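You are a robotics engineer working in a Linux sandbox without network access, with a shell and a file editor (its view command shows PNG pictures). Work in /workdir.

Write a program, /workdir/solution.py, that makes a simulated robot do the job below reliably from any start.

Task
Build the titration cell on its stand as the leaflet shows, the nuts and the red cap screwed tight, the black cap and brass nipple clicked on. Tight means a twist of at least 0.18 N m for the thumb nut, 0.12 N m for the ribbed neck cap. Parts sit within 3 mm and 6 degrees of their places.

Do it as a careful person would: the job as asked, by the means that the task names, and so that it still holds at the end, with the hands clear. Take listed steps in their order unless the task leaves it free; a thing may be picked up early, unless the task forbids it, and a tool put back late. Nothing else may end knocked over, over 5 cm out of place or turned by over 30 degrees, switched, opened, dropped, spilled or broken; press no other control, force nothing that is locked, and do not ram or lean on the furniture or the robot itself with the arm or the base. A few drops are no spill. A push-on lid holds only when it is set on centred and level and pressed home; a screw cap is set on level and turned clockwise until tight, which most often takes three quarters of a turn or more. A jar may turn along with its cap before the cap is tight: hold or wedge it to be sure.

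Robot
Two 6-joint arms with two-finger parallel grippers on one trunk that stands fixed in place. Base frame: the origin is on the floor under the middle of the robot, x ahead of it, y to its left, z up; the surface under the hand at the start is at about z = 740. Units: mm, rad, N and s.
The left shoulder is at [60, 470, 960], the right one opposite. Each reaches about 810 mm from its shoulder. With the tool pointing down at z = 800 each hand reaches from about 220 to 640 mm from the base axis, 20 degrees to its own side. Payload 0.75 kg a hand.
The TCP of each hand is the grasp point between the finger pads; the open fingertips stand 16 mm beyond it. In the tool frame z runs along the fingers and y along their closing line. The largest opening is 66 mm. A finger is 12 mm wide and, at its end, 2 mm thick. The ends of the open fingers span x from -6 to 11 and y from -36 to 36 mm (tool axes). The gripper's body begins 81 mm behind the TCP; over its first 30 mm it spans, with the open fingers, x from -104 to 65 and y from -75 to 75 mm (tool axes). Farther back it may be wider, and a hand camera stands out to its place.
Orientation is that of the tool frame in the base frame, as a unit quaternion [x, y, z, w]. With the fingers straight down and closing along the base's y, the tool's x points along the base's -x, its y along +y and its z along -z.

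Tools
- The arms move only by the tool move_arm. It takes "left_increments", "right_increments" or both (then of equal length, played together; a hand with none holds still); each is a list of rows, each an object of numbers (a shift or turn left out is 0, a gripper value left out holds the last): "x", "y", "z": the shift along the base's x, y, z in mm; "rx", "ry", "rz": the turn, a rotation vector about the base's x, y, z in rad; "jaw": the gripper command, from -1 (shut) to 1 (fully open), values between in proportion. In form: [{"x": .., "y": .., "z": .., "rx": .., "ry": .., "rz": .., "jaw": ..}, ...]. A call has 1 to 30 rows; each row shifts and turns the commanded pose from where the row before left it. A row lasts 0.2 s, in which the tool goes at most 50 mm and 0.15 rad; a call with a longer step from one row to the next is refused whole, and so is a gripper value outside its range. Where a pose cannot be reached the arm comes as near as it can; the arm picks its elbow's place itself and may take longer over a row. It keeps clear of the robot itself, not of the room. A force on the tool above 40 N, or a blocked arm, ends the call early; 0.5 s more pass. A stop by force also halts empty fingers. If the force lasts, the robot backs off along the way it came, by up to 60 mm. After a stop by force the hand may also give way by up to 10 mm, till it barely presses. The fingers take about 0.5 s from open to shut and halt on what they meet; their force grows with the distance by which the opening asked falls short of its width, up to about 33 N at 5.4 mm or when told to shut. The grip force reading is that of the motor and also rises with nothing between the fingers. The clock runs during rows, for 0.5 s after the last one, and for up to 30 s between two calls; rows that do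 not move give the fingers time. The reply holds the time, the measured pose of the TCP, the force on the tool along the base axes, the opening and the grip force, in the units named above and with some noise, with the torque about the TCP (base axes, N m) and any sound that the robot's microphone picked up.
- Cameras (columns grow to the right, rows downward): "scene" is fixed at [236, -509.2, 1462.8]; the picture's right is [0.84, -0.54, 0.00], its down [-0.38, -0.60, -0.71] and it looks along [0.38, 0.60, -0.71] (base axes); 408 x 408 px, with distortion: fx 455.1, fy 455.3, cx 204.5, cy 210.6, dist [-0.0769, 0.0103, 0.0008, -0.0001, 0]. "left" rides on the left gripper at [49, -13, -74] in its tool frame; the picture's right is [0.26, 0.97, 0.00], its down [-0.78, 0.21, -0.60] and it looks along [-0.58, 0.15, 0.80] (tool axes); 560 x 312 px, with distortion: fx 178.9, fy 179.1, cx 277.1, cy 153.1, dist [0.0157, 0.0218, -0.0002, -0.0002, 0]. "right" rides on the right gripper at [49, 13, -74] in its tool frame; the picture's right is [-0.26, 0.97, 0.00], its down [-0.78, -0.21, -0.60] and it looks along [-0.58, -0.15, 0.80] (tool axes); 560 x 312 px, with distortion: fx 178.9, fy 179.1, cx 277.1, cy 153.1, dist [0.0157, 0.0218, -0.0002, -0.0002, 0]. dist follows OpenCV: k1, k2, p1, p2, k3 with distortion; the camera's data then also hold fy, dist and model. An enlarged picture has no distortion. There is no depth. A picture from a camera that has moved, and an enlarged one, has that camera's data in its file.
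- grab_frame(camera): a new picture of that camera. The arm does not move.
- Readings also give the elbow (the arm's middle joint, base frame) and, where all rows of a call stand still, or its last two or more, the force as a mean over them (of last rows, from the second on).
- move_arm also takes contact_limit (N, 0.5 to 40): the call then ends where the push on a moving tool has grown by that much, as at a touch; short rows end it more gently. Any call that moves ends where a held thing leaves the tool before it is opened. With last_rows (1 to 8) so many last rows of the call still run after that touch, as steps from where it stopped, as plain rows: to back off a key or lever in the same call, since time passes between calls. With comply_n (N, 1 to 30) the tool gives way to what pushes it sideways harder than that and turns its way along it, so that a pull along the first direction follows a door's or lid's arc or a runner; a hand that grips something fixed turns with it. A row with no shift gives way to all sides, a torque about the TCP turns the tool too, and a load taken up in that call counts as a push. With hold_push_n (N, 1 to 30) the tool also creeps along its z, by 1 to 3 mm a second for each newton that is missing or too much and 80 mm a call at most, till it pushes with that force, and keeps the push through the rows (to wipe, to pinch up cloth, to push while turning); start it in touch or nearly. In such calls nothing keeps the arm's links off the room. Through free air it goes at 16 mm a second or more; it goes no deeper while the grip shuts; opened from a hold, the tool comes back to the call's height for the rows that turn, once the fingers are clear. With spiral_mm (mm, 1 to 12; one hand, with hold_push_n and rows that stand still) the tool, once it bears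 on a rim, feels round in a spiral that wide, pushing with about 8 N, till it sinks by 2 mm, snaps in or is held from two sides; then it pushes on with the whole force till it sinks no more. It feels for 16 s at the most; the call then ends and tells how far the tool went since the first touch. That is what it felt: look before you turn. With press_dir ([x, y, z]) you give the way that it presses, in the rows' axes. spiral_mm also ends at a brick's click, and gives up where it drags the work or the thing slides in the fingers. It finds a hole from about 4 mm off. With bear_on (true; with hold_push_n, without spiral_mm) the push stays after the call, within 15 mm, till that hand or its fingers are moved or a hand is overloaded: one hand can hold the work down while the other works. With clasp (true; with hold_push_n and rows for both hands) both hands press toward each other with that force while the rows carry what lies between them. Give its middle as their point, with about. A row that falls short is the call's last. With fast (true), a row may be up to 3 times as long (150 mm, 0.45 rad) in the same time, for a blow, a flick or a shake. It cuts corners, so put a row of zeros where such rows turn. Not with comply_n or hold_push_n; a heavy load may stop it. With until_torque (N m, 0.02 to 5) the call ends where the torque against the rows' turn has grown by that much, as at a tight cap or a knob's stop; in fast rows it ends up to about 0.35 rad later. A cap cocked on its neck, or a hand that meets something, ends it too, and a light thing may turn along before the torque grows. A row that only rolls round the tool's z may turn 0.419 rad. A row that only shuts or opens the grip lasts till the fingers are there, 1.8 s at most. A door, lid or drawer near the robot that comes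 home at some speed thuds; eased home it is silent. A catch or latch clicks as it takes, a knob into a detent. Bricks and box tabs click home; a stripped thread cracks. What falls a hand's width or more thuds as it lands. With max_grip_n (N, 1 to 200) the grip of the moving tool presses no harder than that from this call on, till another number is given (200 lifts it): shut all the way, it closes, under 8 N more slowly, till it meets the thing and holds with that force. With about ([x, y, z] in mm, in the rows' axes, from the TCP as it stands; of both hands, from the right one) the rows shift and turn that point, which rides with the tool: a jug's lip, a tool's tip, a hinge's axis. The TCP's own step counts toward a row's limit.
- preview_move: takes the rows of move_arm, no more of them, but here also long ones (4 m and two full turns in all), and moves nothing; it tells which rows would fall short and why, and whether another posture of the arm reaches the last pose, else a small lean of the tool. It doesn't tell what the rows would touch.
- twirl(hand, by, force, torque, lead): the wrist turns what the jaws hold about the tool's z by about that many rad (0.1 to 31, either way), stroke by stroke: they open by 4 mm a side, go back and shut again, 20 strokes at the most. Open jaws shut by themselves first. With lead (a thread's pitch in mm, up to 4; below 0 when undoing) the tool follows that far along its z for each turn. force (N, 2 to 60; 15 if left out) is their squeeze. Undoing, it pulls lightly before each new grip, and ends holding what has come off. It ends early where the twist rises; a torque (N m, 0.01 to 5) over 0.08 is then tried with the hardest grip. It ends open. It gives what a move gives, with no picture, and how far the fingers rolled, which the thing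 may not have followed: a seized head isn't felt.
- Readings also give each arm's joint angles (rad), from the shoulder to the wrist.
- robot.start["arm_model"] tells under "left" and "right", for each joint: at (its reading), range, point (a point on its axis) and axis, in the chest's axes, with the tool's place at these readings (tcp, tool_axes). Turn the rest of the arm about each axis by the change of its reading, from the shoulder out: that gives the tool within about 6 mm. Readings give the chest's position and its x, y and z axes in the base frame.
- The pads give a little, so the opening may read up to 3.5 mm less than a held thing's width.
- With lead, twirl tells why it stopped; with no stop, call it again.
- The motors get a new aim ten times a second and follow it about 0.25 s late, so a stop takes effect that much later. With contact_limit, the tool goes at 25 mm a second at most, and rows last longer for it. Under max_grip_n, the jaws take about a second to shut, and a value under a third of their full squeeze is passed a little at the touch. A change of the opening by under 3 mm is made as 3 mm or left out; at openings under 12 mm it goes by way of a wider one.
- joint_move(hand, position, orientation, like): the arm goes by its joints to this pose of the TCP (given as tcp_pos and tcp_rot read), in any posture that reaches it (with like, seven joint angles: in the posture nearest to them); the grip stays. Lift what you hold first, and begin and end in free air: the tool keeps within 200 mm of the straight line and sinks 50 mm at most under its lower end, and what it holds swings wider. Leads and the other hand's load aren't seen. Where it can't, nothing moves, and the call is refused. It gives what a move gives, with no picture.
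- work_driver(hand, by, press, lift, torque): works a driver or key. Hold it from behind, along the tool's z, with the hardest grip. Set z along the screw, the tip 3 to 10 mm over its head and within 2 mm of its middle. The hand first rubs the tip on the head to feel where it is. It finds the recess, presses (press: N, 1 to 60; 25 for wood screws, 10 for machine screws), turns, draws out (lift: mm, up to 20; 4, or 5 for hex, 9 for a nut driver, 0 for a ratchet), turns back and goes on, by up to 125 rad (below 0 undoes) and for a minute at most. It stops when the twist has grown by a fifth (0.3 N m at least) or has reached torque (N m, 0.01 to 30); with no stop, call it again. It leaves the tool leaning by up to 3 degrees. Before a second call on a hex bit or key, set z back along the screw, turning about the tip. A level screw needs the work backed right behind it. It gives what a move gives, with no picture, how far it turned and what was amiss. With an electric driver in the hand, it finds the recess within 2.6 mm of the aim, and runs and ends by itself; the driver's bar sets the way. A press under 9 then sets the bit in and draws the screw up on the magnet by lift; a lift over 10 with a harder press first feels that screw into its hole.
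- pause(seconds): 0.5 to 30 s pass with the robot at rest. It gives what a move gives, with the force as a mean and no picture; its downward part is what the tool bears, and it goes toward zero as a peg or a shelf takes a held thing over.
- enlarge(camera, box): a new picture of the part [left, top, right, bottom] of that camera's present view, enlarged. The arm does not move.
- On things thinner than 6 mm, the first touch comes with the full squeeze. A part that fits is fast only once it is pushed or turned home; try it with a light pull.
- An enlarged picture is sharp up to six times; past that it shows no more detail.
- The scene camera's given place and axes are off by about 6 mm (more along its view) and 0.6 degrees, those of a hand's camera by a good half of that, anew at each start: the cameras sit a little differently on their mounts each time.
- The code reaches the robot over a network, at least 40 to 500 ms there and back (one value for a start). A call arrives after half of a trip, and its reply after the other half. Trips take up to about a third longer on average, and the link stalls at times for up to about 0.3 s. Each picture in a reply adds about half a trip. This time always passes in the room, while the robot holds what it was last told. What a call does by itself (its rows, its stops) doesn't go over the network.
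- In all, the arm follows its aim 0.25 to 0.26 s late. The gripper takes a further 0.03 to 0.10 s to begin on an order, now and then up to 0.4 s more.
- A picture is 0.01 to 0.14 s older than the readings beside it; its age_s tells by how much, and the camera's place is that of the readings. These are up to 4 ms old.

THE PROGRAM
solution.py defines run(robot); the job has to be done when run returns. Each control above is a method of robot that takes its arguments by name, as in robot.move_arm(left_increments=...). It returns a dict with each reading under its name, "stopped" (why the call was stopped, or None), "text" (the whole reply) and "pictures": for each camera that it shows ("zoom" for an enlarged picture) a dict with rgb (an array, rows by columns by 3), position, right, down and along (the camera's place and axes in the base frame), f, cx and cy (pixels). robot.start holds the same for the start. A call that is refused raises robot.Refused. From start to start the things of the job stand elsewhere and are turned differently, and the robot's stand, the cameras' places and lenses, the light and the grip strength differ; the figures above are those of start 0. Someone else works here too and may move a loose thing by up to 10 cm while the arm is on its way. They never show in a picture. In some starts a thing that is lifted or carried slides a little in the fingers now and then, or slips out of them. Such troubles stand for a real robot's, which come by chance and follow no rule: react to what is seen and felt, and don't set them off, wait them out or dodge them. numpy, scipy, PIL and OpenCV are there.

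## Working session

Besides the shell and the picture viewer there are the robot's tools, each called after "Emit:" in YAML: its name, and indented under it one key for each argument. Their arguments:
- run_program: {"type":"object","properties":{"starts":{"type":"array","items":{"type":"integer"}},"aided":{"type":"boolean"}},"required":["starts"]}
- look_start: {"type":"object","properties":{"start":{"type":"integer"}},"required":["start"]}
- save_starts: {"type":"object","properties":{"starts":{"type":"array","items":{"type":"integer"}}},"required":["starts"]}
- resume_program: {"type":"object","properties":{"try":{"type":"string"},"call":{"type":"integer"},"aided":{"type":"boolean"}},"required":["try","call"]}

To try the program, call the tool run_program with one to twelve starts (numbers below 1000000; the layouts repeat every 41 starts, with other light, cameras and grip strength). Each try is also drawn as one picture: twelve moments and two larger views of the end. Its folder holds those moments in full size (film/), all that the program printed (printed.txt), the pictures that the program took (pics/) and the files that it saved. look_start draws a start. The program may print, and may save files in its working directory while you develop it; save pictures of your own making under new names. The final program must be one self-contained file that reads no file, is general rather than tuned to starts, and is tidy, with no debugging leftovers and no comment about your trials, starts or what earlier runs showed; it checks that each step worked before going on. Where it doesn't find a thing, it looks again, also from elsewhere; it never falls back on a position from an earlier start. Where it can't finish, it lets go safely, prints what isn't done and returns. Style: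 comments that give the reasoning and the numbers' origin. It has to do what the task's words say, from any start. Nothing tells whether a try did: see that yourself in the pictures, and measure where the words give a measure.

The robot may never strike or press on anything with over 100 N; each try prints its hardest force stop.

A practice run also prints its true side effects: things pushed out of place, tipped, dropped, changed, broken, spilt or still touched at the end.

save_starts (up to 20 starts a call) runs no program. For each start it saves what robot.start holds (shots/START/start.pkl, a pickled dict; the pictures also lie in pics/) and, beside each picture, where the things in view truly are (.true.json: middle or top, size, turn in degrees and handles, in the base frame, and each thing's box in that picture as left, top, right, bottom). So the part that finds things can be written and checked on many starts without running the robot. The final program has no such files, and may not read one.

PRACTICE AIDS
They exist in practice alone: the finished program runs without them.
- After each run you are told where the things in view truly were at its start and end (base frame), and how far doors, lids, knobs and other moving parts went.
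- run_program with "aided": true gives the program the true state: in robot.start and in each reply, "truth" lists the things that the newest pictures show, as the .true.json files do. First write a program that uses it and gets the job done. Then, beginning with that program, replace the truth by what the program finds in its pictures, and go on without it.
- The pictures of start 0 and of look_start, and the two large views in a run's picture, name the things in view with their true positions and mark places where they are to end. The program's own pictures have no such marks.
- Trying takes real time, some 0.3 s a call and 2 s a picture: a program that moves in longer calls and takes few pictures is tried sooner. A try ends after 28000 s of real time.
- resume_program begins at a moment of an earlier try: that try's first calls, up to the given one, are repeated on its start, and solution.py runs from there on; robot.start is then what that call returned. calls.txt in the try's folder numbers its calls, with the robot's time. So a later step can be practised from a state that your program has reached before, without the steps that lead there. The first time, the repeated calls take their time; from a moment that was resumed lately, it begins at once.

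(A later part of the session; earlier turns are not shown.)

Emit:
run_program:
  starts: [3023,3024,3025,3026,3027,3028,3029,3030,3031,3032,3033,3034]

```text
start 3023: the program ran to its end; ended at 2146 s after 1133 calls; force stops 0; side effects: none; picture: runs/124_start3023/film.png
truly, at the start (base frame, mm): cell stand middle [468.0, 76.0, 813.0], turned -81.0 degrees; cell cup middle [665.0, 264.0, 777.0], turned -71.0 degrees; cell gasket middle [438.0, 230.0, 745.0], turned -91.0 degrees; cell head middle [476.0, 377.0, 754.0], turned -94.0 degrees; spacer middle [375.0, -79.0, 784.0], turned -66.0 degrees; spacer middle [397.0, -129.0, 784.0], turned -66.0 degrees; small stir bar middle [420.0, -179.0, 756.0], turned -66.0 degrees; joint sleeve middle [324.0, -101.0, 754.0], turned -66.0 degrees; joint sleeve middle [347.0, -151.0, 754.0], turned -66.0 degrees; joint sleeve middle [370.0, -202.0, 754.0], turned -66.0 degrees; septum plug middle [392.0, -252.0, 751.0], turned -66.0 degrees; generator electrode middle [616.0, -145.0, 806.0], turned -89.0 degrees; indicator electrode middle [619.0, -245.0, 810.0], turned -89.0 degrees; gas inlet middle [615.0, -95.0, 807.0], turned -89.0 degrees; bead tube middle [618.0, -195.0, 848.0], turned -89.0 degrees; vent stopper middle [442.0, -229.0, 754.0], turned -66.0 degrees
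truly, at the end (base frame, mm): cell stand middle [352.0, 40.0, 813.0], turned -84.0 degrees; cell cup middle [352.0, 40.0, 817.0], turned -96.0 degrees; cell gasket middle [352.0, 39.0, 854.0], turned -114.0 degrees; cell head middle [351.0, 40.0, 873.0], turned -84.0 degrees; spacer middle [346.0, 95.0, 820.0], turned -14.0 degrees; spacer middle [358.0, -15.0, 820.0], turned -54.0 degrees; small stir bar middle [352.0, 40.0, 788.0], turned -173.0 degrees; joint sleeve middle [370.0, 26.0, 872.0], turned -75.0 degrees; joint sleeve middle [367.0, 59.0, 872.0], turned 21.0 degrees; joint sleeve middle [334.0, 55.0, 872.0], turned 40.0 degrees; septum plug middle [337.0, 22.0, 886.0], turned 2.0 degrees; generator electrode middle [367.0, 59.0, 859.0], turned -47.0 degrees; indicator electrode middle [370.0, 25.0, 862.0], turned -64.0 degrees; gas inlet middle [334.0, 55.0, 859.0], turned -60.0 degrees; bead tube middle [367.0, 59.0, 928.0], turned -54.0 degrees; vent stopper middle [367.0, 59.0, 959.0], turned 17.0 degrees
The titration cell is built.

start 3024: the program ran to its end; ended at 1555 s after 1044 calls; force stops 0; side effects: none; picture: runs/124_start3024/film.png
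truly, at the start (base frame, mm): cell stand middle [531.0, 80.0, 813.0], turned -95.0 degrees; cell cup middle [624.0, 246.0, 777.0], turned -127.0 degrees; cell gasket middle [472.0, 273.0, 745.0], turned -91.0 degrees; cell head middle [450.0, 408.0, 754.0], turned -60.0 degrees; spacer middle [446.0, -96.0, 784.0], turned -118.0 degrees; spacer middle [420.0, -145.0, 784.0], turned -118.0 degrees; small stir bar middle [394.0, -193.0, 756.0], turned -118.0 degrees; joint sleeve middle [397.0, -71.0, 754.0], turned -118.0 degrees; joint sleeve middle [371.0, -119.0, 754.0], turned -118.0 degrees; joint sleeve middle [346.0, -168.0, 754.0], turned -118.0 degrees; septum plug middle [320.0, -216.0, 751.0], turned -118.0 degrees; generator electrode middle [579.0, -140.0, 806.0], turned -86.0 degrees; indicator electrode middle [586.0, -240.0, 810.0], turned -86.0 degrees; gas inlet middle [575.0, -90.0, 807.0], turned -86.0 degrees; bead tube middle [582.0, -190.0, 848.0], turned -86.0 degrees; vent stopper middle [368.0, -242.0, 754.0], turned -118.0 degrees
truly, at the end (base frame, mm): cell stand middle [404.0, 95.0, 813.0], turned -109.0 degrees; cell cup middle [404.0, 94.0, 817.0], turned -133.0 degrees; cell gasket middle [405.0, 94.0, 854.0], turned -115.0 degrees; cell head middle [404.0, 94.0, 873.0], turned -109.0 degrees; spacer middle [386.0, 43.0, 820.0], turned -141.0 degrees; small stir bar middle [405.0, 94.0, 788.0], turned -24.0 degrees; joint sleeve middle [415.0, 73.0, 872.0], turned -94.0 degrees; joint sleeve middle [425.0, 104.0, 872.0], turned -112.0 degrees; joint sleeve middle [394.0, 114.0, 872.0], turned -155.0 degrees; septum plug middle [383.0, 83.0, 886.0], turned -179.0 degrees; generator electrode middle [426.0, 105.0, 859.0],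 turned -20.0 degrees; indicator electrode middle [416.0, 73.0, 862.0], turned -67.0 degrees; gas inlet middle [395.0, 114.0, 859.0], turned -88.0 degrees; bead tube middle [426.0, 105.0, 928.0], turned -96.0 degrees; vent stopper middle [425.0, 105.0, 959.0], turned -173.0 degrees; thumb nut middle [422.0, 147.0, 881.0], turned -130.0 degrees
The titration cell is built.

start 3025: the program ran to its end; ended at 1576 s after 1058 calls; force stops 0; side effects: none; picture: runs/124_start3025/film.png
truly, at the start (base frame, mm): cell stand middle [478.0, 89.0, 813.0], turned -94.0 degrees; cell cup middle [634.0, 163.0, 777.0], turned -124.0 degrees; cell gasket middle [374.0, 235.0, 745.0], turned -110.0 degrees; cell head middle [465.0, 386.0, 754.0], turned -90.0 degrees; spacer middle [401.0, -79.0, 784.0], turned -84.0 degrees; spacer middle [407.0, -134.0, 784.0], turned -84.0 degrees; small stir bar middle [414.0, -188.0, 756.0], turned -84.0 degrees; joint sleeve middle [347.0, -85.0, 754.0], turned -84.0 degrees; joint sleeve middle [353.0, -140.0, 754.0], turned -84.0 degrees; joint sleeve middle [359.0, -194.0, 754.0], turned -84.0 degrees; septum plug middle [365.0, -249.0, 751.0], turned -84.0 degrees; generator electrode middle [607.0, -183.0, 806.0], turned -73.0 degrees; indicator electrode middle [637.0, -279.0, 810.0], turned -73.0 degrees; gas inlet middle [593.0, -136.0, 807.0], turned -73.0 degrees; bead tube middle [622.0, -231.0, 848.0], turned -73.0 degrees; vent stopper middle [420.0, -243.0, 754.0], turned -84.0 degrees
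truly, at the end (base frame, mm): cell stand middle [403.0, 94.0, 813.0], turned -102.0 degrees; cell cup middle [403.0, 93.0, 817.0], turned -123.0 degrees; cell gasket middle [404.0, 94.0, 854.0], turned -127.0 degrees; cell head middle [403.0, 93.0, 873.0], turned -103.0 degrees; spacer middle [415.0, 147.0, 820.0], turned -70.0 degrees; spacer middle [391.0, 40.0, 820.0], turned -114.0 degrees; small stir bar middle [403.0, 92.0, 788.0], turned 163.0 degrees; joint sleeve middle [416.0, 73.0, 872.0], turned -48.0 degrees; joint sleeve middle [423.0, 106.0, 872.0], turned -78.0 degrees; joint sleeve middle [391.0, 113.0, 872.0], turned -112.0 degrees; septum plug middle [383.0, 80.0, 886.0], turned -117.0 degrees; generator electrode middle [424.0, 106.0, 859.0], turned 8.0 degrees; indicator electrode middle [416.0, 73.0, 862.0], turned -35.0 degrees; gas inlet middle [391.0, 112.0, 859.0], turned -69.0 degrees; bead tube middle [424.0, 106.0, 928.0], turned -17.0 degrees; vent stopper middle [424.0, 106.0, 959.0], turned -113.0 degrees
The titration cell is built.

start 3026: the program ran to its end; ended at 1723 s after 1080 calls; force stops 0; side effects: none; picture: runs/124_start3026/film.png
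truly, at the start (base frame, mm): cell stand middle [497.0, 82.0, 813.0], turned -94.0 degrees; cell cup middle [637.0, 144.0, 777.0], turned -82.0 degrees; cell gasket middle [350.0, 140.0, 745.0], turned -101.0 degrees; cell head middle [441.0, 411.0, 754.0], turned -56.0 degrees; spacer middle [396.0, -61.0, 784.0], turned -56.0 degrees; spacer middle [427.0, -107.0, 784.0], turned -56.0 degrees; small stir bar middle [457.0, -153.0, 756.0], turned -56.0 degrees; joint sleeve middle [350.0, -92.0, 754.0], turned -56.0 degrees; joint sleeve middle [381.0, -138.0, 754.0], turned -56.0 degrees; joint sleeve middle [411.0, -183.0, 754.0], turned -56.0 degrees; septum plug middle [442.0, -229.0, 751.0], turned -56.0 degrees; generator electrode middle [601.0, -107.0, 806.0], turned -83.0 degrees; indicator electrode middle [613.0, -207.0, 810.0], turned -83.0 degrees; gas inlet middle [595.0, -58.0, 807.0], turned -83.0 degrees; bead tube middle [607.0, -157.0, 848.0], turned -83.0 degrees; vent stopper middle [488.0, -199.0, 754.0], turned -56.0 degrees
truly, at the end (base frame, mm): cell stand middle [413.0, 94.0, 813.0], turned -102.0 degrees; cell cup middle [413.0, 93.0, 817.0], turned -72.0 degrees; cell gasket middle [413.0, 93.0, 854.0], turned -98.0 degrees; cell head middle [413.0, 93.0, 873.0], turned -102.0 degrees; spacer middle [424.0, 147.0, 820.0], turned -29.0 degrees; spacer middle [402.0, 41.0, 820.0], turned -87.0 degrees; small stir bar middle [413.0, 93.0, 788.0], turned 169.0 degrees; joint sleeve middle [427.0, 74.0, 872.0], turned -21.0 degrees; joint sleeve middle [433.0, 106.0, 872.0], turned -104.0 degrees; joint sleeve middle [401.0, 113.0, 872.0], turned -81.0 degrees; septum plug middle [394.0, 81.0, 886.0], turned -86.0 degrees; generator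 electrode middle [433.0, 107.0, 859.0], turned -35.0 degrees; gas inlet middle [401.0, 113.0, 859.0], turned -75.0 degrees; bead tube middle [434.0, 107.0, 928.0], turned -94.0 degrees; vent stopper middle [434.0, 107.0, 959.0], turned -87.0 degrees; thumb nut middle [424.0, 148.0, 881.0], turned -164.0 degrees
The titration cell is built.

start 3027: the program ran to its end; ended at 1827 s after 1005 calls; force stops 0; side effects: none; picture: runs/124_start3027/film.png
truly, at the start (base frame, mm): cell stand middle [484.0, 79.0, 813.0], turned -104.0 degrees; cell cup middle [637.0, 247.0, 777.0], turned -95.0 degrees; cell gasket middle [400.0, 228.0, 745.0], turned -87.0 degrees; cell head middle [449.0, 376.0, 754.0], turned -106.0 degrees; spacer middle [372.0, -53.0, 784.0], turned -69.0 degrees; spacer middle [392.0, -104.0, 784.0], turned -69.0 degrees; joint sleeve middle [321.0, -72.0, 754.0], turned -69.0 degrees; joint sleeve middle [340.0, -124.0, 754.0], turned -69.0 degrees; joint sleeve middle [360.0, -175.0, 754.0], turned -69.0 degrees; septum plug middle [379.0, -226.0, 751.0], turned -69.0 degrees; generator electrode middle [585.0, -131.0, 806.0], turned -90.0 degrees; indicator electrode middle [585.0, -231.0, 810.0], turned -90.0 degrees; gas inlet middle [585.0, -81.0, 807.0], turned -90.0 degrees; bead tube middle [585.0, -181.0, 848.0], turned -90.0 degrees; vent stopper middle [431.0, -207.0, 754.0], turned -69.0 degrees; thumb nut middle [600.0, 350.0, 748.0], turned -105.0 degrees
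truly, at the end (base frame, mm): cell stand middle [394.0, 82.0, 813.0], turned -100.0 degrees; cell cup middle [394.0, 81.0, 817.0], turned -123.0 degrees; cell gasket middle [395.0, 81.0, 854.0], turned -100.0 degrees; cell head middle [393.0, 81.0, 873.0], turned -101.0 degrees; spacer middle [404.0, 136.0, 820.0], turned -54.0 degrees; spacer middle [384.0, 28.0, 820.0], turned -72.0 degrees; joint sleeve middle [407.0, 62.0, 872.0], turned -26.0 degrees; joint sleeve middle [413.0, 95.0, 872.0], turned -56.0 degrees; joint sleeve middle [381.0, 101.0, 872.0], turned -93.0 degrees; septum plug middle [374.0, 69.0, 886.0], turned -101.0 degrees; generator electrode middle [413.0, 95.0, 859.0], turned -42.0 degrees; indicator electrode middle [407.0, 62.0, 862.0], turned -58.0 degrees; gas inlet middle [381.0, 101.0, 859.0], turned -66.0 degrees; bead tube middle [413.0, 96.0, 928.0], turned -102.0 degrees; vent stopper middle [414.0, 96.0, 959.0], turned -101.0 degrees; thumb nut middle [384.0, 28.0, 881.0], turned -172.0 degrees
The titration cell is built.

start 3028: the program ran to its end; ended at 1553 s after 1019 calls; force stops 0; side effects: none; picture: runs/124_start3028/film.png
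truly, at the start (base frame, mm): cell stand middle [529.0, 77.0, 813.0], turned -86.0 degrees; cell cup middle [608.0, 247.0, 777.0], turned -95.0 degrees; cell gasket middle [364.0, 176.0, 745.0], turned -53.0 degrees; cell head middle [470.0, 391.0, 754.0], turned -94.0 degrees; spacer middle [457.0, -110.0, 784.0], turned -63.0 degrees; spacer middle [483.0, -159.0, 784.0], turned -63.0 degrees; small stir bar middle [508.0, -207.0, 756.0], turned -63.0 degrees; joint sleeve middle [409.0, -135.0, 754.0], turned -63.0 degrees; joint sleeve middle [434.0, -184.0, 754.0], turned -63.0 degrees; joint sleeve middle [459.0, -233.0, 754.0], turned -63.0 degrees; septum plug middle [484.0, -282.0, 751.0], turned -63.0 degrees; generator electrode middle [633.0, -115.0, 806.0], turned -82.0 degrees; indicator electrode middle [647.0, -215.0, 810.0], turned -82.0 degrees; gas inlet middle [626.0, -66.0, 807.0], turned -82.0 degrees; bead tube middle [640.0, -165.0, 848.0], turned -82.0 degrees; vent stopper middle [533.0, -256.0, 754.0], turned -63.0 degrees
truly, at the end (base frame, mm): cell stand middle [368.0, 14.0, 813.0], turned -96.0 degrees; cell cup middle [368.0, 13.0, 817.0], turned -52.0 degrees; cell gasket middle [368.0, 12.0, 854.0], turned -55.0 degrees; cell head middle [369.0, 13.0, 873.0], turned -96.0 degrees; spacer middle [374.0, 69.0, 820.0], turned -9.0 degrees; spacer middle [363.0, -41.0, 820.0], turned -47.0 degrees; joint sleeve middle [384.0, -5.0, 872.0], turned -81.0 degrees; joint sleeve middle [387.0, 28.0, 872.0], turned 10.0 degrees; joint sleeve middle [355.0, 31.0, 872.0], turned -18.0 degrees; septum plug middle [351.0, -2.0, 886.0], turned -20.0 degrees; generator electrode middle [387.0, 29.0, 859.0], turned -46.0 degrees; indicator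 electrode middle [385.0, -4.0, 862.0], turned -74.0 degrees; gas inlet middle [355.0, 30.0, 859.0], turned -70.0 degrees; bead tube middle [387.0, 29.0, 928.0], turned -52.0 degrees; vent stopper middle [387.0, 29.0, 959.0], turned 10.0 degrees; thumb nut middle [374.0, 68.0, 881.0], turned 174.0 degrees
Not done: the stir bar is not seen within 3 mm and 6 degrees of its place in the cup.

start 3029: the program ran to its end; ended at 1704 s after 1082 calls; force stops 0; side effects: none; picture: runs/124_start3029/film.png
truly, at the start (base frame, mm): cell stand middle [535.0, 72.0, 813.0], turned -89.0 degrees; cell cup middle [631.0, 254.0, 777.0], turned -67.0 degrees; cell gasket middle [382.0, 112.0, 745.0], turned -122.0 degrees; cell head middle [416.0, 369.0, 754.0], turned -72.0 degrees; spacer middle [433.0, -69.0, 784.0], turned -82.0 degrees; spacer middle [441.0, -124.0, 784.0], turned -82.0 degrees; small stir bar middle [448.0, -178.0, 756.0], turned -82.0 degrees; joint sleeve middle [378.0, -77.0, 754.0], turned -82.0 degrees; joint sleeve middle [386.0, -131.0, 754.0], turned -82.0 degrees; joint sleeve middle [394.0, -186.0, 754.0], turned -82.0 degrees; septum plug middle [401.0, -240.0, 751.0], turned -82.0 degrees; generator electrode middle [567.0, -134.0, 806.0], turned -91.0 degrees; indicator electrode middle [565.0, -234.0, 810.0], turned -91.0 degrees; gas inlet middle [568.0, -84.0, 807.0], turned -91.0 degrees; bead tube middle [566.0, -184.0, 848.0], turned -91.0 degrees; vent stopper middle [456.0, -233.0, 754.0], turned -82.0 degrees
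truly, at the end (base frame, mm): cell stand middle [402.0, 98.0, 813.0], turned -99.0 degrees; cell cup middle [403.0, 98.0, 817.0], turned -65.0 degrees; cell gasket middle [403.0, 98.0, 854.0], turned -132.0 degrees; cell head middle [402.0, 98.0, 873.0], turned -99.0 degrees; spacer middle [411.0, 152.0, 820.0], turned -109.0 degrees; spacer middle [394.0, 44.0, 820.0], turned -109.0 degrees; small stir bar middle [403.0, 100.0, 788.0], turned 171.0 degrees; joint sleeve middle [417.0, 79.0, 872.0], turned -45.0 degrees; joint sleeve middle [422.0, 112.0, 872.0], turned -84.0 degrees; joint sleeve middle [388.0, 117.0, 872.0], turned -84.0 degrees; septum plug middle [384.0, 85.0, 886.0], turned -114.0 degrees; indicator electrode middle [417.0, 79.0, 862.0], turned -60.0 degrees; gas inlet middle [388.0, 117.0, 859.0], turned -95.0 degrees; bead tube middle [423.0, 112.0, 928.0], turned -102.0 degrees; vent stopper middle [423.0, 112.0, 959.0], turned -107.0 degrees; thumb nut middle [411.0, 152.0, 881.0], turned -138.0 degrees
The titration cell is built.

start 3030: the program ran to its end; ended at 1608 s after 1095 calls; force stops 0; side effects: none; picture: runs/124_start3030/film.png
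truly, at the start (base frame, mm): cell stand middle [469.0, 55.0, 813.0], turned -96.0 degrees; cell cup middle [616.0, 234.0, 777.0], turned -122.0 degrees; cell gasket middle [428.0, 221.0, 745.0], turned -85.0 degrees; cell head middle [460.0, 368.0, 754.0], turned -94.0 degrees; spacer middle [488.0, -120.0, 784.0], turned -95.0 degrees; spacer middle [483.0, -174.0, 784.0], turned -95.0 degrees; small stir bar middle [478.0, -229.0, 756.0], turned -95.0 degrees; joint sleeve middle [434.0, -114.0, 754.0], turned -95.0 degrees; joint sleeve middle [428.0, -169.0, 754.0], turned -95.0 degrees; joint sleeve middle [423.0, -224.0, 754.0], turned -95.0 degrees; septum plug middle [418.0, -279.0, 751.0], turned -95.0 degrees; generator electrode middle [602.0, -184.0, 806.0], turned -104.0 degrees; indicator electrode middle [577.0, -281.0, 810.0], turned -104.0 degrees; gas inlet middle [614.0, -136.0, 807.0], turned -104.0 degrees; bead tube middle [589.0, -233.0, 848.0], turned -104.0 degrees; vent stopper middle [473.0, -284.0, 754.0], turned -95.0 degrees
truly, at the end (base frame, mm): cell stand middle [367.0, 24.0, 813.0], turned -93.0 degrees; cell cup middle [368.0, 24.0, 817.0], turned -78.0 degrees; cell gasket middle [367.0, 24.0, 854.0], turned -108.0 degrees; cell head middle [368.0, 24.0, 873.0], turned -93.0 degrees; spacer middle [370.0, 79.0, 820.0], turned -49.0 degrees; spacer middle [364.0, -30.0, 820.0], turned -76.0 degrees; small stir bar middle [367.0, 23.0, 788.0], turned -2.0 degrees; joint sleeve middle [383.0, 7.0, 872.0], turned -121.0 degrees; joint sleeve middle [385.0, 40.0, 872.0], turned -40.0 degrees; joint sleeve middle [352.0, 41.0, 872.0], turned -56.0 degrees; septum plug middle [350.0, 8.0, 886.0], turned -66.0 degrees; generator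 electrode middle [386.0, 40.0, 859.0], turned -50.0 degrees; indicator electrode middle [383.0, 7.0, 862.0], turned -82.0 degrees; gas inlet middle [352.0, 40.0, 859.0], turned -74.0 degrees; bead tube middle [385.0, 40.0, 928.0], turned -71.0 degrees; vent stopper middle [385.0, 40.0, 959.0], turned -7.0 degrees
The titration cell is built.

start 3031: the program ran to its end; ended at 1631 s after 1065 calls; force stops 0; side effects: none; picture: runs/124_start3031/film.png
truly, at the start (base frame, mm): cell stand middle [521.0, 78.0, 813.0], turned -71.0 degrees; cell cup middle [619.0, 239.0, 777.0], turned -73.0 degrees; cell gasket middle [342.0, 184.0, 745.0], turned -79.0 degrees; cell head middle [474.0, 372.0, 754.0], turned -98.0 degrees; spacer middle [431.0, -64.0, 784.0], turned -57.0 degrees; spacer middle [461.0, -110.0, 784.0], turned -57.0 degrees; small stir bar middle [491.0, -156.0, 756.0], turned -57.0 degrees; joint sleeve middle [385.0, -94.0, 754.0], turned -57.0 degrees; joint sleeve middle [415.0, -140.0, 754.0], turned -57.0 degrees; joint sleeve middle [445.0, -186.0, 754.0], turned -57.0 degrees; septum plug middle [475.0, -232.0, 751.0], turned -57.0 degrees; generator electrode middle [638.0, -150.0, 806.0], turned -91.0 degrees; indicator electrode middle [636.0, -250.0, 810.0], turned -91.0 degrees; gas inlet middle [639.0, -100.0, 807.0], turned -91.0 degrees; bead tube middle [637.0, -200.0, 848.0], turned -91.0 degrees; vent stopper middle [521.0, -202.0, 754.0], turned -57.0 degrees
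truly, at the end (base frame, mm): cell stand middle [402.0, 108.0, 813.0], turned -77.0 degrees; cell cup middle [403.0, 107.0, 817.0], turned -174.0 degrees; cell gasket middle [403.0, 106.0, 854.0], turned -81.0 degrees; cell head middle [402.0, 107.0, 873.0], turned -77.0 degrees; spacer middle [390.0, 161.0, 820.0], turned -11.0 degrees; spacer middle [415.0, 54.0, 820.0], turned -70.0 degrees; joint sleeve middle [421.0, 95.0, 872.0], turned -122.0 degrees; joint sleeve middle [414.0, 127.0, 872.0], turned -93.0 degrees; joint sleeve middle [382.0, 119.0, 872.0], turned -47.0 degrees; septum plug middle [390.0, 87.0, 886.0], turned -84.0 degrees; generator electrode middle [414.0, 128.0, 859.0], turned -38.0 degrees; indicator electrode middle [421.0, 95.0, 862.0], turned -81.0 degrees; gas inlet middle [383.0, 120.0, 859.0], turned -39.0 degrees; bead tube middle [413.0, 128.0, 928.0], turned -97.0 degrees; vent stopper middle [414.0, 128.0, 959.0], turned -84.0 degrees; thumb nut middle [389.0, 161.0, 881.0], turned -154.0 degrees
The titration cell is built.

start 3032: the program ran to its end; ended at 1698 s after 1082 calls; force stops 0; side effects: none; picture: runs/124_start3032/film.png
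truly, at the start (base frame, mm): cell stand middle [453.0, 85.0, 813.0], turned -85.0 degrees; cell cup middle [589.0, 168.0, 777.0], turned -93.0 degrees; cell gasket middle [427.0, 231.0, 745.0], turned -89.0 degrees; cell head middle [375.0, 367.0, 754.0], turned -71.0 degrees; spacer middle [409.0, -95.0, 784.0], turned -65.0 degrees; spacer middle [432.0, -145.0, 784.0], turned -65.0 degrees; joint sleeve middle [359.0, -118.0, 754.0], turned -65.0 degrees; joint sleeve middle [382.0, -168.0, 754.0], turned -65.0 degrees; joint sleeve middle [405.0, -218.0, 754.0], turned -65.0 degrees; septum plug middle [429.0, -268.0, 751.0], turned -65.0 degrees; generator electrode middle [638.0, -175.0, 806.0], turned -78.0 degrees; indicator electrode middle [658.0, -273.0, 810.0], turned -78.0 degrees; gas inlet middle [627.0, -126.0, 807.0], turned -78.0 degrees; bead tube middle [648.0, -224.0, 848.0], turned -78.0 degrees; vent stopper middle [479.0, -245.0, 754.0], turned -65.0 degrees; thumb nut middle [474.0, 365.0, 748.0], turned -69.0 degrees
truly, at the end (base frame, mm): cell stand middle [389.0, 92.0, 813.0], turned -92.0 degrees; cell cup middle [390.0, 92.0, 817.0], turned -87.0 degrees; cell gasket middle [390.0, 91.0, 854.0], turned -109.0 degrees; cell head middle [389.0, 91.0, 873.0], turned -93.0 degrees; spacer middle [392.0, 146.0, 820.0], turned -95.0 degrees; spacer middle [387.0, 36.0, 820.0], turned -62.0 degrees; joint sleeve middle [406.0, 75.0, 872.0], turned -18.0 degrees; joint sleeve middle [407.0, 108.0, 872.0], turned -108.0 degrees; joint sleeve middle [374.0, 109.0, 872.0], turned -78.0 degrees; septum plug middle [372.0, 75.0, 886.0], turned -90.0 degrees; generator electrode middle [407.0, 108.0, 859.0], turned -21.0 degrees; indicator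 electrode middle [406.0, 75.0, 862.0], turned -117.0 degrees; gas inlet middle [375.0, 109.0, 859.0], turned -74.0 degrees; bead tube middle [407.0, 108.0, 928.0], turned -65.0 degrees; vent stopper middle [407.0, 108.0, 959.0], turned -90.0 degrees; thumb nut middle [387.0, 37.0, 881.0], turned -131.0 degrees
The titration cell is built.

start 3033: the program ran to its end; ended at 1754 s after 1062 calls; force stops 0; side effects: none; picture: runs/124_start3033/film.png
truly, at the start (base frame, mm): cell stand middle [512.0, 71.0, 813.0], turned -116.0 degrees; cell cup middle [664.0, 136.0, 777.0], turned -86.0 degrees; cell gasket middle [329.0, 180.0, 745.0], turned -125.0 degrees; cell head middle [478.0, 377.0, 754.0], turned -92.0 degrees; spacer middle [547.0, -88.0, 784.0], turned -87.0 degrees; spacer middle [550.0, -143.0, 784.0], turned -87.0 degrees; small stir bar middle [553.0, -197.0, 756.0], turned -87.0 degrees; joint sleeve middle [492.0, -91.0, 754.0], turned -87.0 degrees; joint sleeve middle [495.0, -146.0, 754.0], turned -87.0 degrees; joint sleeve middle [499.0, -201.0, 754.0], turned -87.0 degrees; septum plug middle [502.0, -256.0, 751.0], turned -87.0 degrees; generator electrode middle [660.0, -169.0, 806.0], turned -84.0 degrees; indicator electrode middle [670.0, -268.0, 810.0], turned -84.0 degrees; gas inlet middle [654.0, -119.0, 807.0], turned -84.0 degrees; bead tube middle [665.0, -218.0, 848.0], turned -84.0 degrees; vent stopper middle [557.0, -252.0, 754.0], turned -87.0 degrees
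truly, at the end (base frame, mm): cell stand middle [423.0, 95.0, 813.0], turned -119.0 degrees; cell cup middle [423.0, 94.0, 817.0], turned -62.0 degrees; cell gasket middle [424.0, 94.0, 854.0], turned -124.0 degrees; cell head middle [423.0, 94.0, 873.0], turned -119.0 degrees; spacer middle [397.0, 47.0, 820.0], turned -66.0 degrees; joint sleeve middle [430.0, 72.0, 872.0], turned 38.0 degrees; septum plug middle [401.0, 88.0, 886.0], turned 1.0 degrees; generator electrode middle [447.0, 102.0, 859.0], turned -30.0 degrees; indicator electrode middle [430.0, 72.0, 862.0], turned 4.0 degrees; gas inlet middle [418.0, 117.0, 859.0], turned -70.0 degrees; bead tube middle [447.0, 102.0, 928.0], turned -25.0 degrees; vent stopper middle [446.0, 102.0, 959.0], turned -14.0 degrees; thumb nut middle [450.0, 143.0, 881.0], turned 150.0 degrees; thumb nut middle [397.0, 47.0, 881.0], turned -161.0 degrees; ribbed neck cap middle [401.0, 88.0, 887.0], turned -133.0 degrees; contact cap middle [430.0, 72.0, 915.0], turned -112.0 degrees
The titration cell is built.

start 3034: the program ran to its end; ended at 1697 s after 1103 calls; force stops 0; side effects: none; picture: runs/124_start3034/film.png
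truly, at the start (base frame, mm): cell stand middle [466.0, 80.0, 813.0], turned -92.0 degrees; cell cup middle [625.0, 138.0, 777.0], turned -81.0 degrees; cell gasket middle [417.0, 219.0, 745.0], turned -93.0 degrees; cell head middle [359.0, 355.0, 754.0], turned -86.0 degrees; spacer middle [514.0, -58.0, 784.0], turned -90.0 degrees; spacer middle [514.0, -113.0, 784.0], turned -90.0 degrees; small stir bar middle [514.0, -168.0, 756.0], turned -90.0 degrees; joint sleeve middle [459.0, -58.0, 754.0], turned -90.0 degrees; joint sleeve middle [459.0, -113.0, 754.0], turned -90.0 degrees; joint sleeve middle [459.0, -168.0, 754.0], turned -90.0 degrees; septum plug middle [459.0, -223.0, 751.0], turned -90.0 degrees; generator electrode middle [653.0, -80.0, 806.0], turned -90.0 degrees; indicator electrode middle [653.0, -180.0, 810.0], turned -90.0 degrees; gas inlet middle [653.0, -30.0, 807.0], turned -90.0 degrees; bead tube middle [653.0, -130.0, 848.0], turned -90.0 degrees; vent stopper middle [514.0, -223.0, 754.0], turned -90.0 degrees
truly, at the end (base frame, mm): cell stand middle [376.0, 80.0, 813.0], turned -92.0 degrees; cell cup middle [376.0, 80.0, 817.0], turned -78.0 degrees; cell gasket middle [377.0, 81.0, 854.0], turned -107.0 degrees; cell head middle [376.0, 80.0, 873.0], turned -92.0 degrees; spacer middle [378.0, 135.0, 820.0], turned -30.0 degrees; spacer middle [374.0, 25.0, 820.0], turned -72.0 degrees; joint sleeve middle [393.0, 64.0, 872.0], turned -137.0 degrees; joint sleeve middle [393.0, 96.0, 872.0], turned -118.0 degrees; joint sleeve middle [361.0, 97.0, 872.0], turned -77.0 degrees; septum plug middle [359.0, 64.0, 886.0], turned -102.0 degrees; generator electrode middle [394.0, 97.0, 859.0], turned -67.0 degrees; indicator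 electrode middle [393.0, 64.0, 862.0], turned -124.0 degrees; gas inlet middle [361.0, 98.0, 859.0], turned -50.0 degrees; bead tube middle [394.0, 97.0, 928.0], turned -61.0 degrees; vent stopper middle [394.0, 97.0, 959.0], turned -98.0 degrees; thumb nut middle [374.0, 25.0, 881.0], turned -127.0 degrees
The titration cell is built.
```

```bash
cd /workdir && ls runs/124_start3028 runs/124_start3028/film && ls runs/124_start3028/pics | wc -l && cat dev/endview2.py | head -40; head -30 dev/mont.py
```

```text
runs/124_start3028:
calls.txt
film
film.png
pics
printed.txt
solution.py

runs/124_start3028/film:
00_0s.png
01_62s.png
02_99s.png
03_168s.png
04_239s.png
05_387s.png
06_533s.png
07_774s.png
08_908s.png
09_1118s.png
10_1310s.png
11_1553s.png
398
import sys; sys.argv=sys.argv[:2]
exec(open('/workdir/dev/endview.py').read().split('T=[];E=[]')[0])
T=[];E=[]
for d in sorted(glob.glob('/workdir/runs/%s_*'%sys.argv[1])):
    P=pics(d); s=d.split('start')[-1]; C=[]
    for f,j in P[35:140]:
        ray=np.array(j['along'])+np.array(j['right'])*(280-j['cx'])/j['f']+np.array(j['down'])*(156-j['cy'])/j['f']; ray/=np.linalg.norm(ray)
        t=np.array(j['position'])+230*ray
        if abs(t[2]-800)<20 and 1040<j['f']<1110 and 330<t[0]<480 and -40<t[1]<160: C.append(f)
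    print(s,[c.split('/')[-1] for c in C])
    T+=[label(f,s,260) for f in (C[:1]+C[-1:])]
    E.append(label(P[-2][0],s,390))
grid(T,6,'/tmp/m.png'); grid(E,4,'/tmp/m2.png')
import sys,glob
from PIL import Image, ImageDraw
def mont(fs,cols=3,scale=1.0,out='/tmp/m.png'):
    ims=[Image.open(f).convert('RGB') if isinstance(f,str) else Image.fromarray(f) for f in fs]
    w=int(max(i.width for i in ims)*scale); h=int(max(i.height for i in ims)*scale)
    W=Image.new('RGB',(w*cols,h*((len(ims)+cols-1)//cols)))
    for k,(i,f) in enumerate(zip(ims,fs)):
        i=i.resize((int(i.width*scale),int(i.height*scale)),Image.LANCZOS)
        if isinstance(f,str): ImageDraw.Draw(i).text((2,2),f.split('/')[-1][:-4],fill=(255,255,0))
        W.paste(i,((k%cols)*w,(k//cols)*h))
    W.save(out)
if __name__=='__main__':
    d=sys.argv[1]
    if d=='last': d=sorted(glob.glob('/workdir/runs/*'))[-1]
    fs=sorted(glob.glob(d+'/pics/*.png'),key=lambda f:int(f.split('/')[-1].split('_')[0]))
    sel=sys.argv[2]
    if ':' in sel: a,b=map(int,sel.split(':')); fs=[f for f in fs if a<=int(f.split('/')[-1].split('_')[0])<=b]
    else: n=list(map(int,sel.split(','))); fs=[f for f in fs if int(f.split('/')[-1].split('_')[0]) in n]
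    mont(fs,int(sys.argv[3]) if len(sys.argv)>3 else 3,float(sys.argv[4]) if len(sys.argv)>4 else 1)
```

View /workdir/runs/124_start3028/film.png

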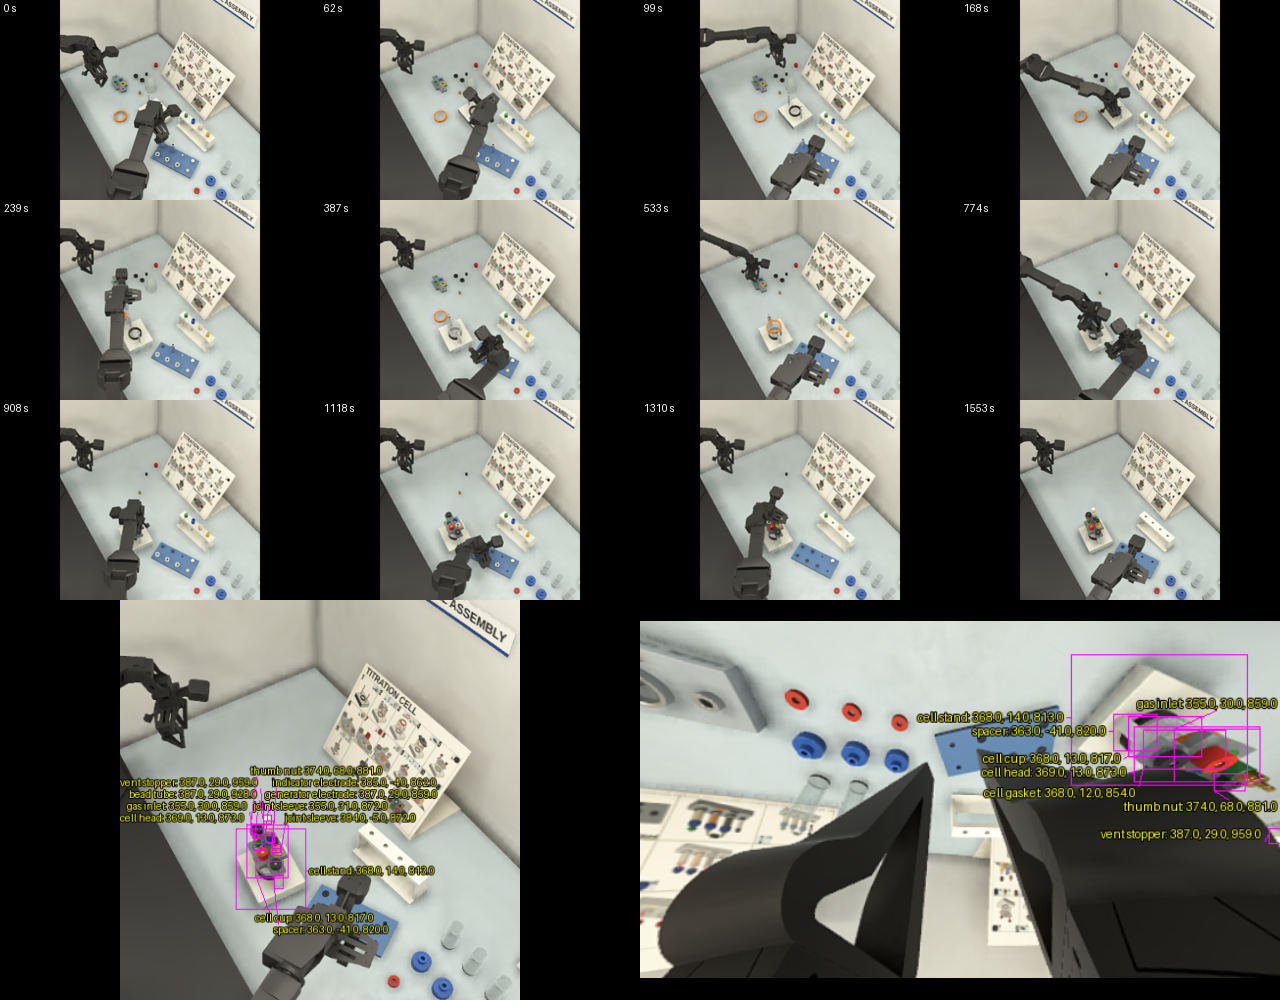

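```bash
cd /workdir && python3 dev/endview2.py 124
```

```text
3023 ['326_zoom.png', '364_zoom.png']
3024 ['299_zoom.png', '333_zoom.png']
3025 ['306_zoom.png', '352_zoom.png']
3026 ['331_zoom.png', '379_zoom.png']
3027 ['300_zoom.png', '337_zoom.png']
3028 ['327_zoom.png', '376_zoom.png']
3029 ['333_zoom.png', '370_zoom.png']
3030 ['310_zoom.png', '347_zoom.png']
3031 ['325_zoom.png', '362_zoom.png']
3032 ['308_zoom.png', '345_zoom.png']
3033 ['324_zoom.png', '360_zoom.png']
3034 ['306_zoom.png', '343_zoom.png']
```

View /tmp/m.png

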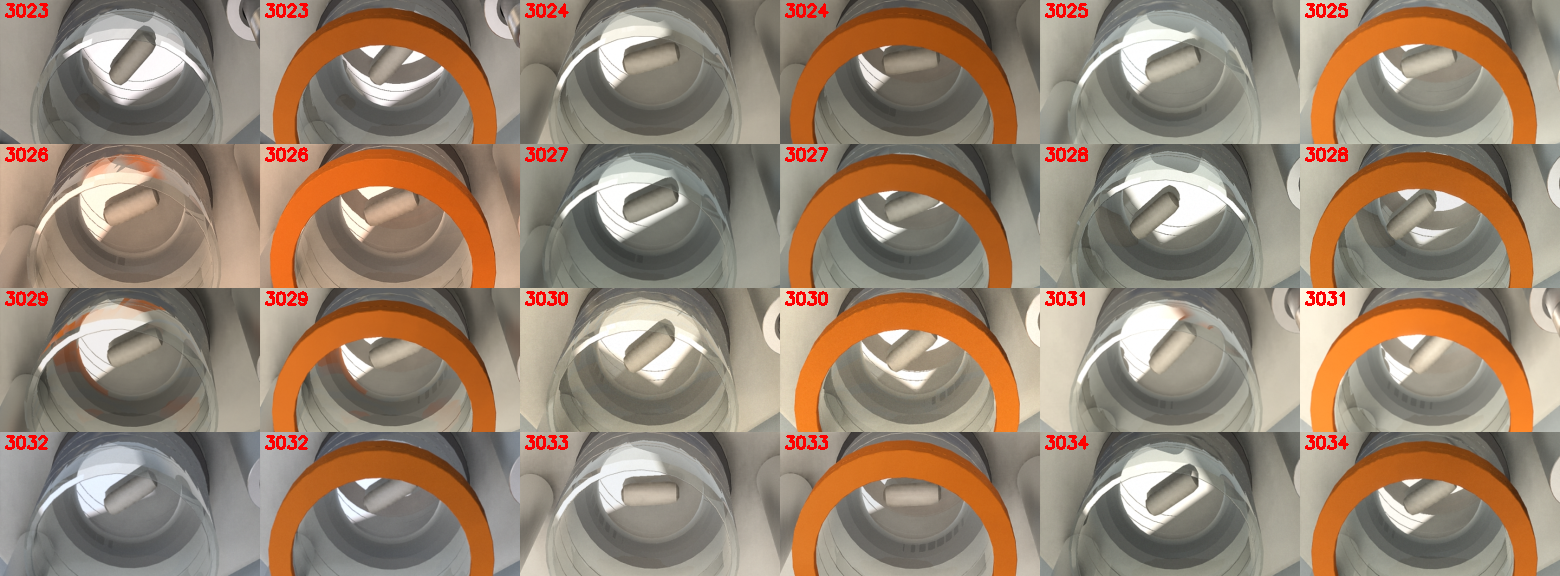

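View /tmp/m2.png

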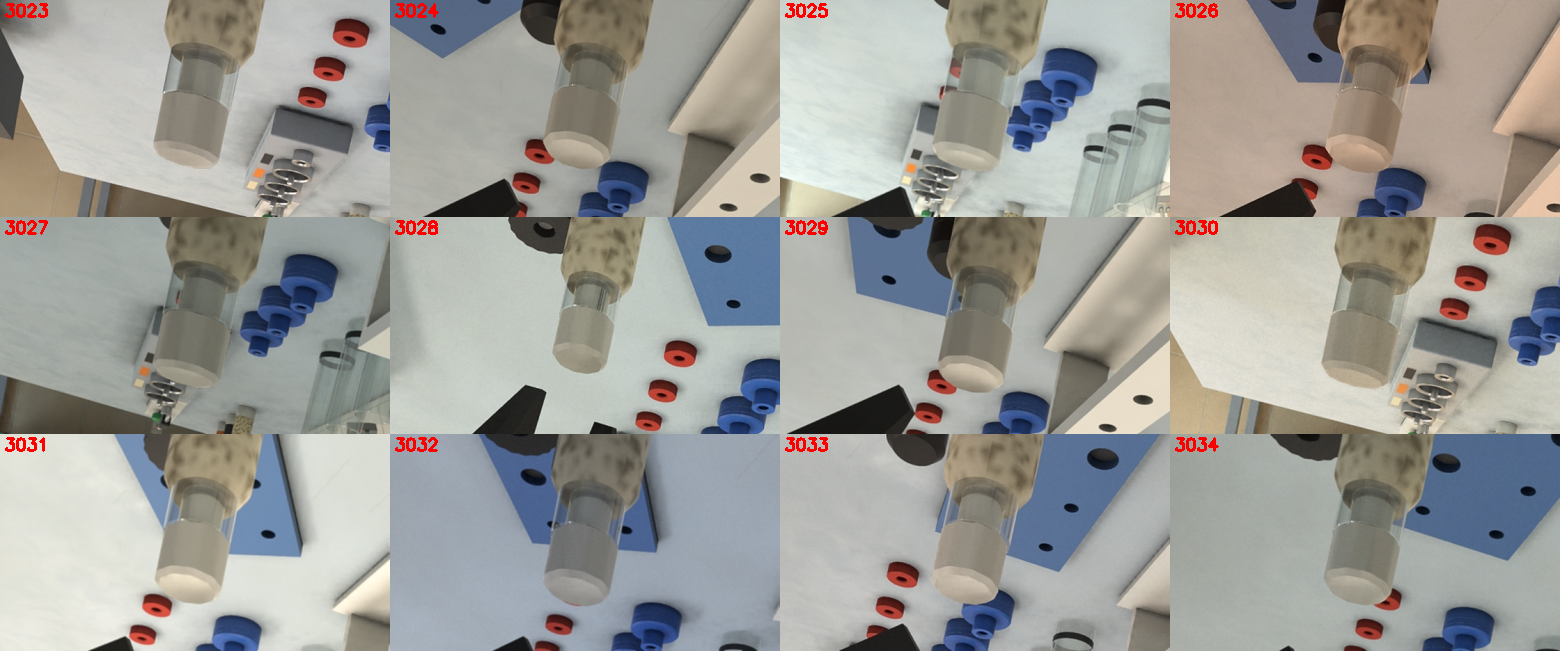

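```bash
cd /workdir && sed -n 1,5p runs/124_start3025/calls.txt | cut -c1-300; grep -c . runs/124_start3025/calls.txt; grep -i "twirl\|click\|torque" runs/124_start3025/calls.txt | cut -c1-260 | head -30; cat src/82_fasten.py
```

```text
1 0.8 s joint_move
2 1.6 s joint_move
3 4.5 s move_arm
4 7.3 s move_arm
5 7.4 s enlarge
1058


# ----------------------------------------------------------------------------
# Fastening: screwing tight and pressing home.
# ----------------------------------------------------------------------------

class Fitter(Hands):
    STROKE = 2.7      # the last joint turns to 3.05 rad either way

    def upright(self, arm, seat):
        """The pose of a hand that stands on the seat's axis, at the start of a
        stroke, with its tips 7.5 mm over the seat: clear of it, and on the
        part both before and after its way down the thread."""
        p = seat.pose()[0] + (7.5 + 16) * EZ
        q = arm.solve(p, tool(bearing(p - arm.shoulder), 0))
        if q is None:
            raise Trouble("the %s hand cannot stand over the thread" % arm.side)
        return arm.pose(np.r_[q[:5], -arm.sign * self.STROKE])

    def centre(self, arm, goal):
        """A hand that is some mm off the axis swings the part round in a circle, and the stand walks."""
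        for _ in range(3):
            if norm((arm.pose()[0] - goal[0]) * [1, 1, 0.4]) > 2.3:
                self.steer(arm, raised(goal, 20), 6)
                self.reach(arm, goal, 1.5)
                arm.relax()
                self.log("  centred", arm.pose()[0] - goal[0])

    def twist(self, arm, torque):
        """Turns on in small steps. True once the mean of three readings, whose noise is
        0.03 N m, shows the torque; False if the stroke ends or the grip slips first."""
        def felt(by):
            return arm.roll(arm.sign * arm.aim[5] + by, 0.1)[arm.side + "_torque"][2]

        reading, gap = felt(0), arm.gap
        while not (reading > torque - 0.03 and np.mean([reading, felt(0), felt(0)]) >= torque):
            self.log("   twist", reading, arm.force, arm.gap)
            if arm.sign * arm.aim[5] > self.STROKE + 0.15 or arm.gap < gap - 2:
                return False
            reading = felt(0.05)
        self.log("   twist", reading, arm.force, arm.gap)
        return True

    def stroke(self, arm, thing, height, torque):
        """Grips a part that stands so high on its thread, and turns it on. True if it is tight."""
        arm.jaw(0)
        if abs(arm.gap - thing.grip.width) > 3:
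            return False
        # A stop comes 0.35 s late, so the last two turns go slowly: at 0.07 rad
        # to a row the cap, which firms by 1.5 N m per rad, gains 0.18 N m meanwhile.
        snug = arm.roll(self.STROKE, 0.4 if height > 2.5 else 0.07, until_torque=0.1)["stopped"]
        self.log("  snug", arm.gap, arm.sign * arm.q[5], bool(snug))
        return bool(snug) and self.twist(arm, torque)

    def screw_on(self, thing, seat, torque):
        """Sets a part on the start of its thread and turns it until it is tight."""
        if not self.place(thing, seat, seat.entry - 2.5):
            return False
        arm, stand = self.arms[self.effort(seat.pose()[0] + 25 * EZ, 0).argmin()], self.named["stand"]
        wide, tight = thing.grip.width + 12, False
        self.park(arm.other)
        self.go(arm, arm.solve(*raised(self.upright(arm, seat), 36)), jaw=wide)
        # A nut takes about seven strokes and the cap three.
        for _ in range(14):
            stand.loosen([2, 2, 0, 0, 0, 0.015])
            thing.loosen([0, 0, 1.5, 0, 0, 0])
            if not self.see(arm.camera, thing, seat.base):
                raise Hitch("it is not where it was")
            goal, height = self.upright(arm, seat), thing.p[2] - seat.at[2]
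            self.log("stroke", height, arm.pose()[0] - goal[0], arm.force, stand.p)
            if tight and height < 2.5:
                break
            self.centre(arm, goal)
            if tight:
                # Stiff while still high, it sits cocked; a stroke backward lets it drop level.
                arm.roll(self.STROKE, 0.4)
                arm.jaw(0)
                arm.roll(-self.STROKE, 0.2)
            tight = not tight and self.stroke(arm, thing, height, torque)
            self.log("  turned", arm.gap, arm.sign * arm.q[5], tight)
            arm.jaw(wide)
            arm.roll(-self.STROKE, 0.4)
        self.rise(arm, 35)
        return tight and self.seated(thing, seat, [arm.camera], 2.5)

    def press(self, thing, grip):
        """Presses on a part with shut fingertips, as pads that only hold it by its
        sides slide before it snaps. Returns the arm."""
        _, arm, hand = max(((ease - 8 * tilt, arm, hand) for arm in self.arms for tilt in self.TILTS[:4]
                            for ease, hand in self.grasps(arm, thing, grip, tilt, 35)), key=lambda way: way[0])
        self.park(arm.other)
        self.go(arm, arm.solve(*raised(compose(thing.pose(), hand), 30)), jaw=16)
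        thing.loosen([0.5, 0.5, 0, 0, 0, 0])
        self.expect(arm.camera, thing)
        goal = compose(thing.pose(), hand)
        self.sink(arm, goal, (16, 10, 6, 2.5), 1.2)
        arm.jaw(0)
        self.steer(arm, goal, learn=0)
        # The task gives 6 to 30 N for a push fit; the robot stops at 40. The
        # joints' friction takes up to half of the force that is asked for.
        for force in range(2, 62, 4):
            if arm.snapped or arm.force[2] > 33 or arm.bear(arm.solve(*goal), force)["stopped"]:
                break
            self.log("   bear", force, arm.pose()[0] - goal[0], arm.force, arm.gap)
        arm.relax()
        arm.jaw(16)
        self.rise(arm, 30)
        return arm

    def click_on(self, thing, seat, grip):
        """Sets a part on its pin and presses it until it is heard to snap. Its catch
        takes anywhere in the last 2 mm, so the height alone does not tell."""
        if not any(arm.snapped for arm in self.arms):
            if not self.place(thing, seat, 4.0, 3.0):
                return False
        if not any(arm.snapped for arm in self.arms):
            self.seated(thing, seat, [self.press(thing, grip).camera], 4.0)
        return any(arm.snapped for arm in self.arms)
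```

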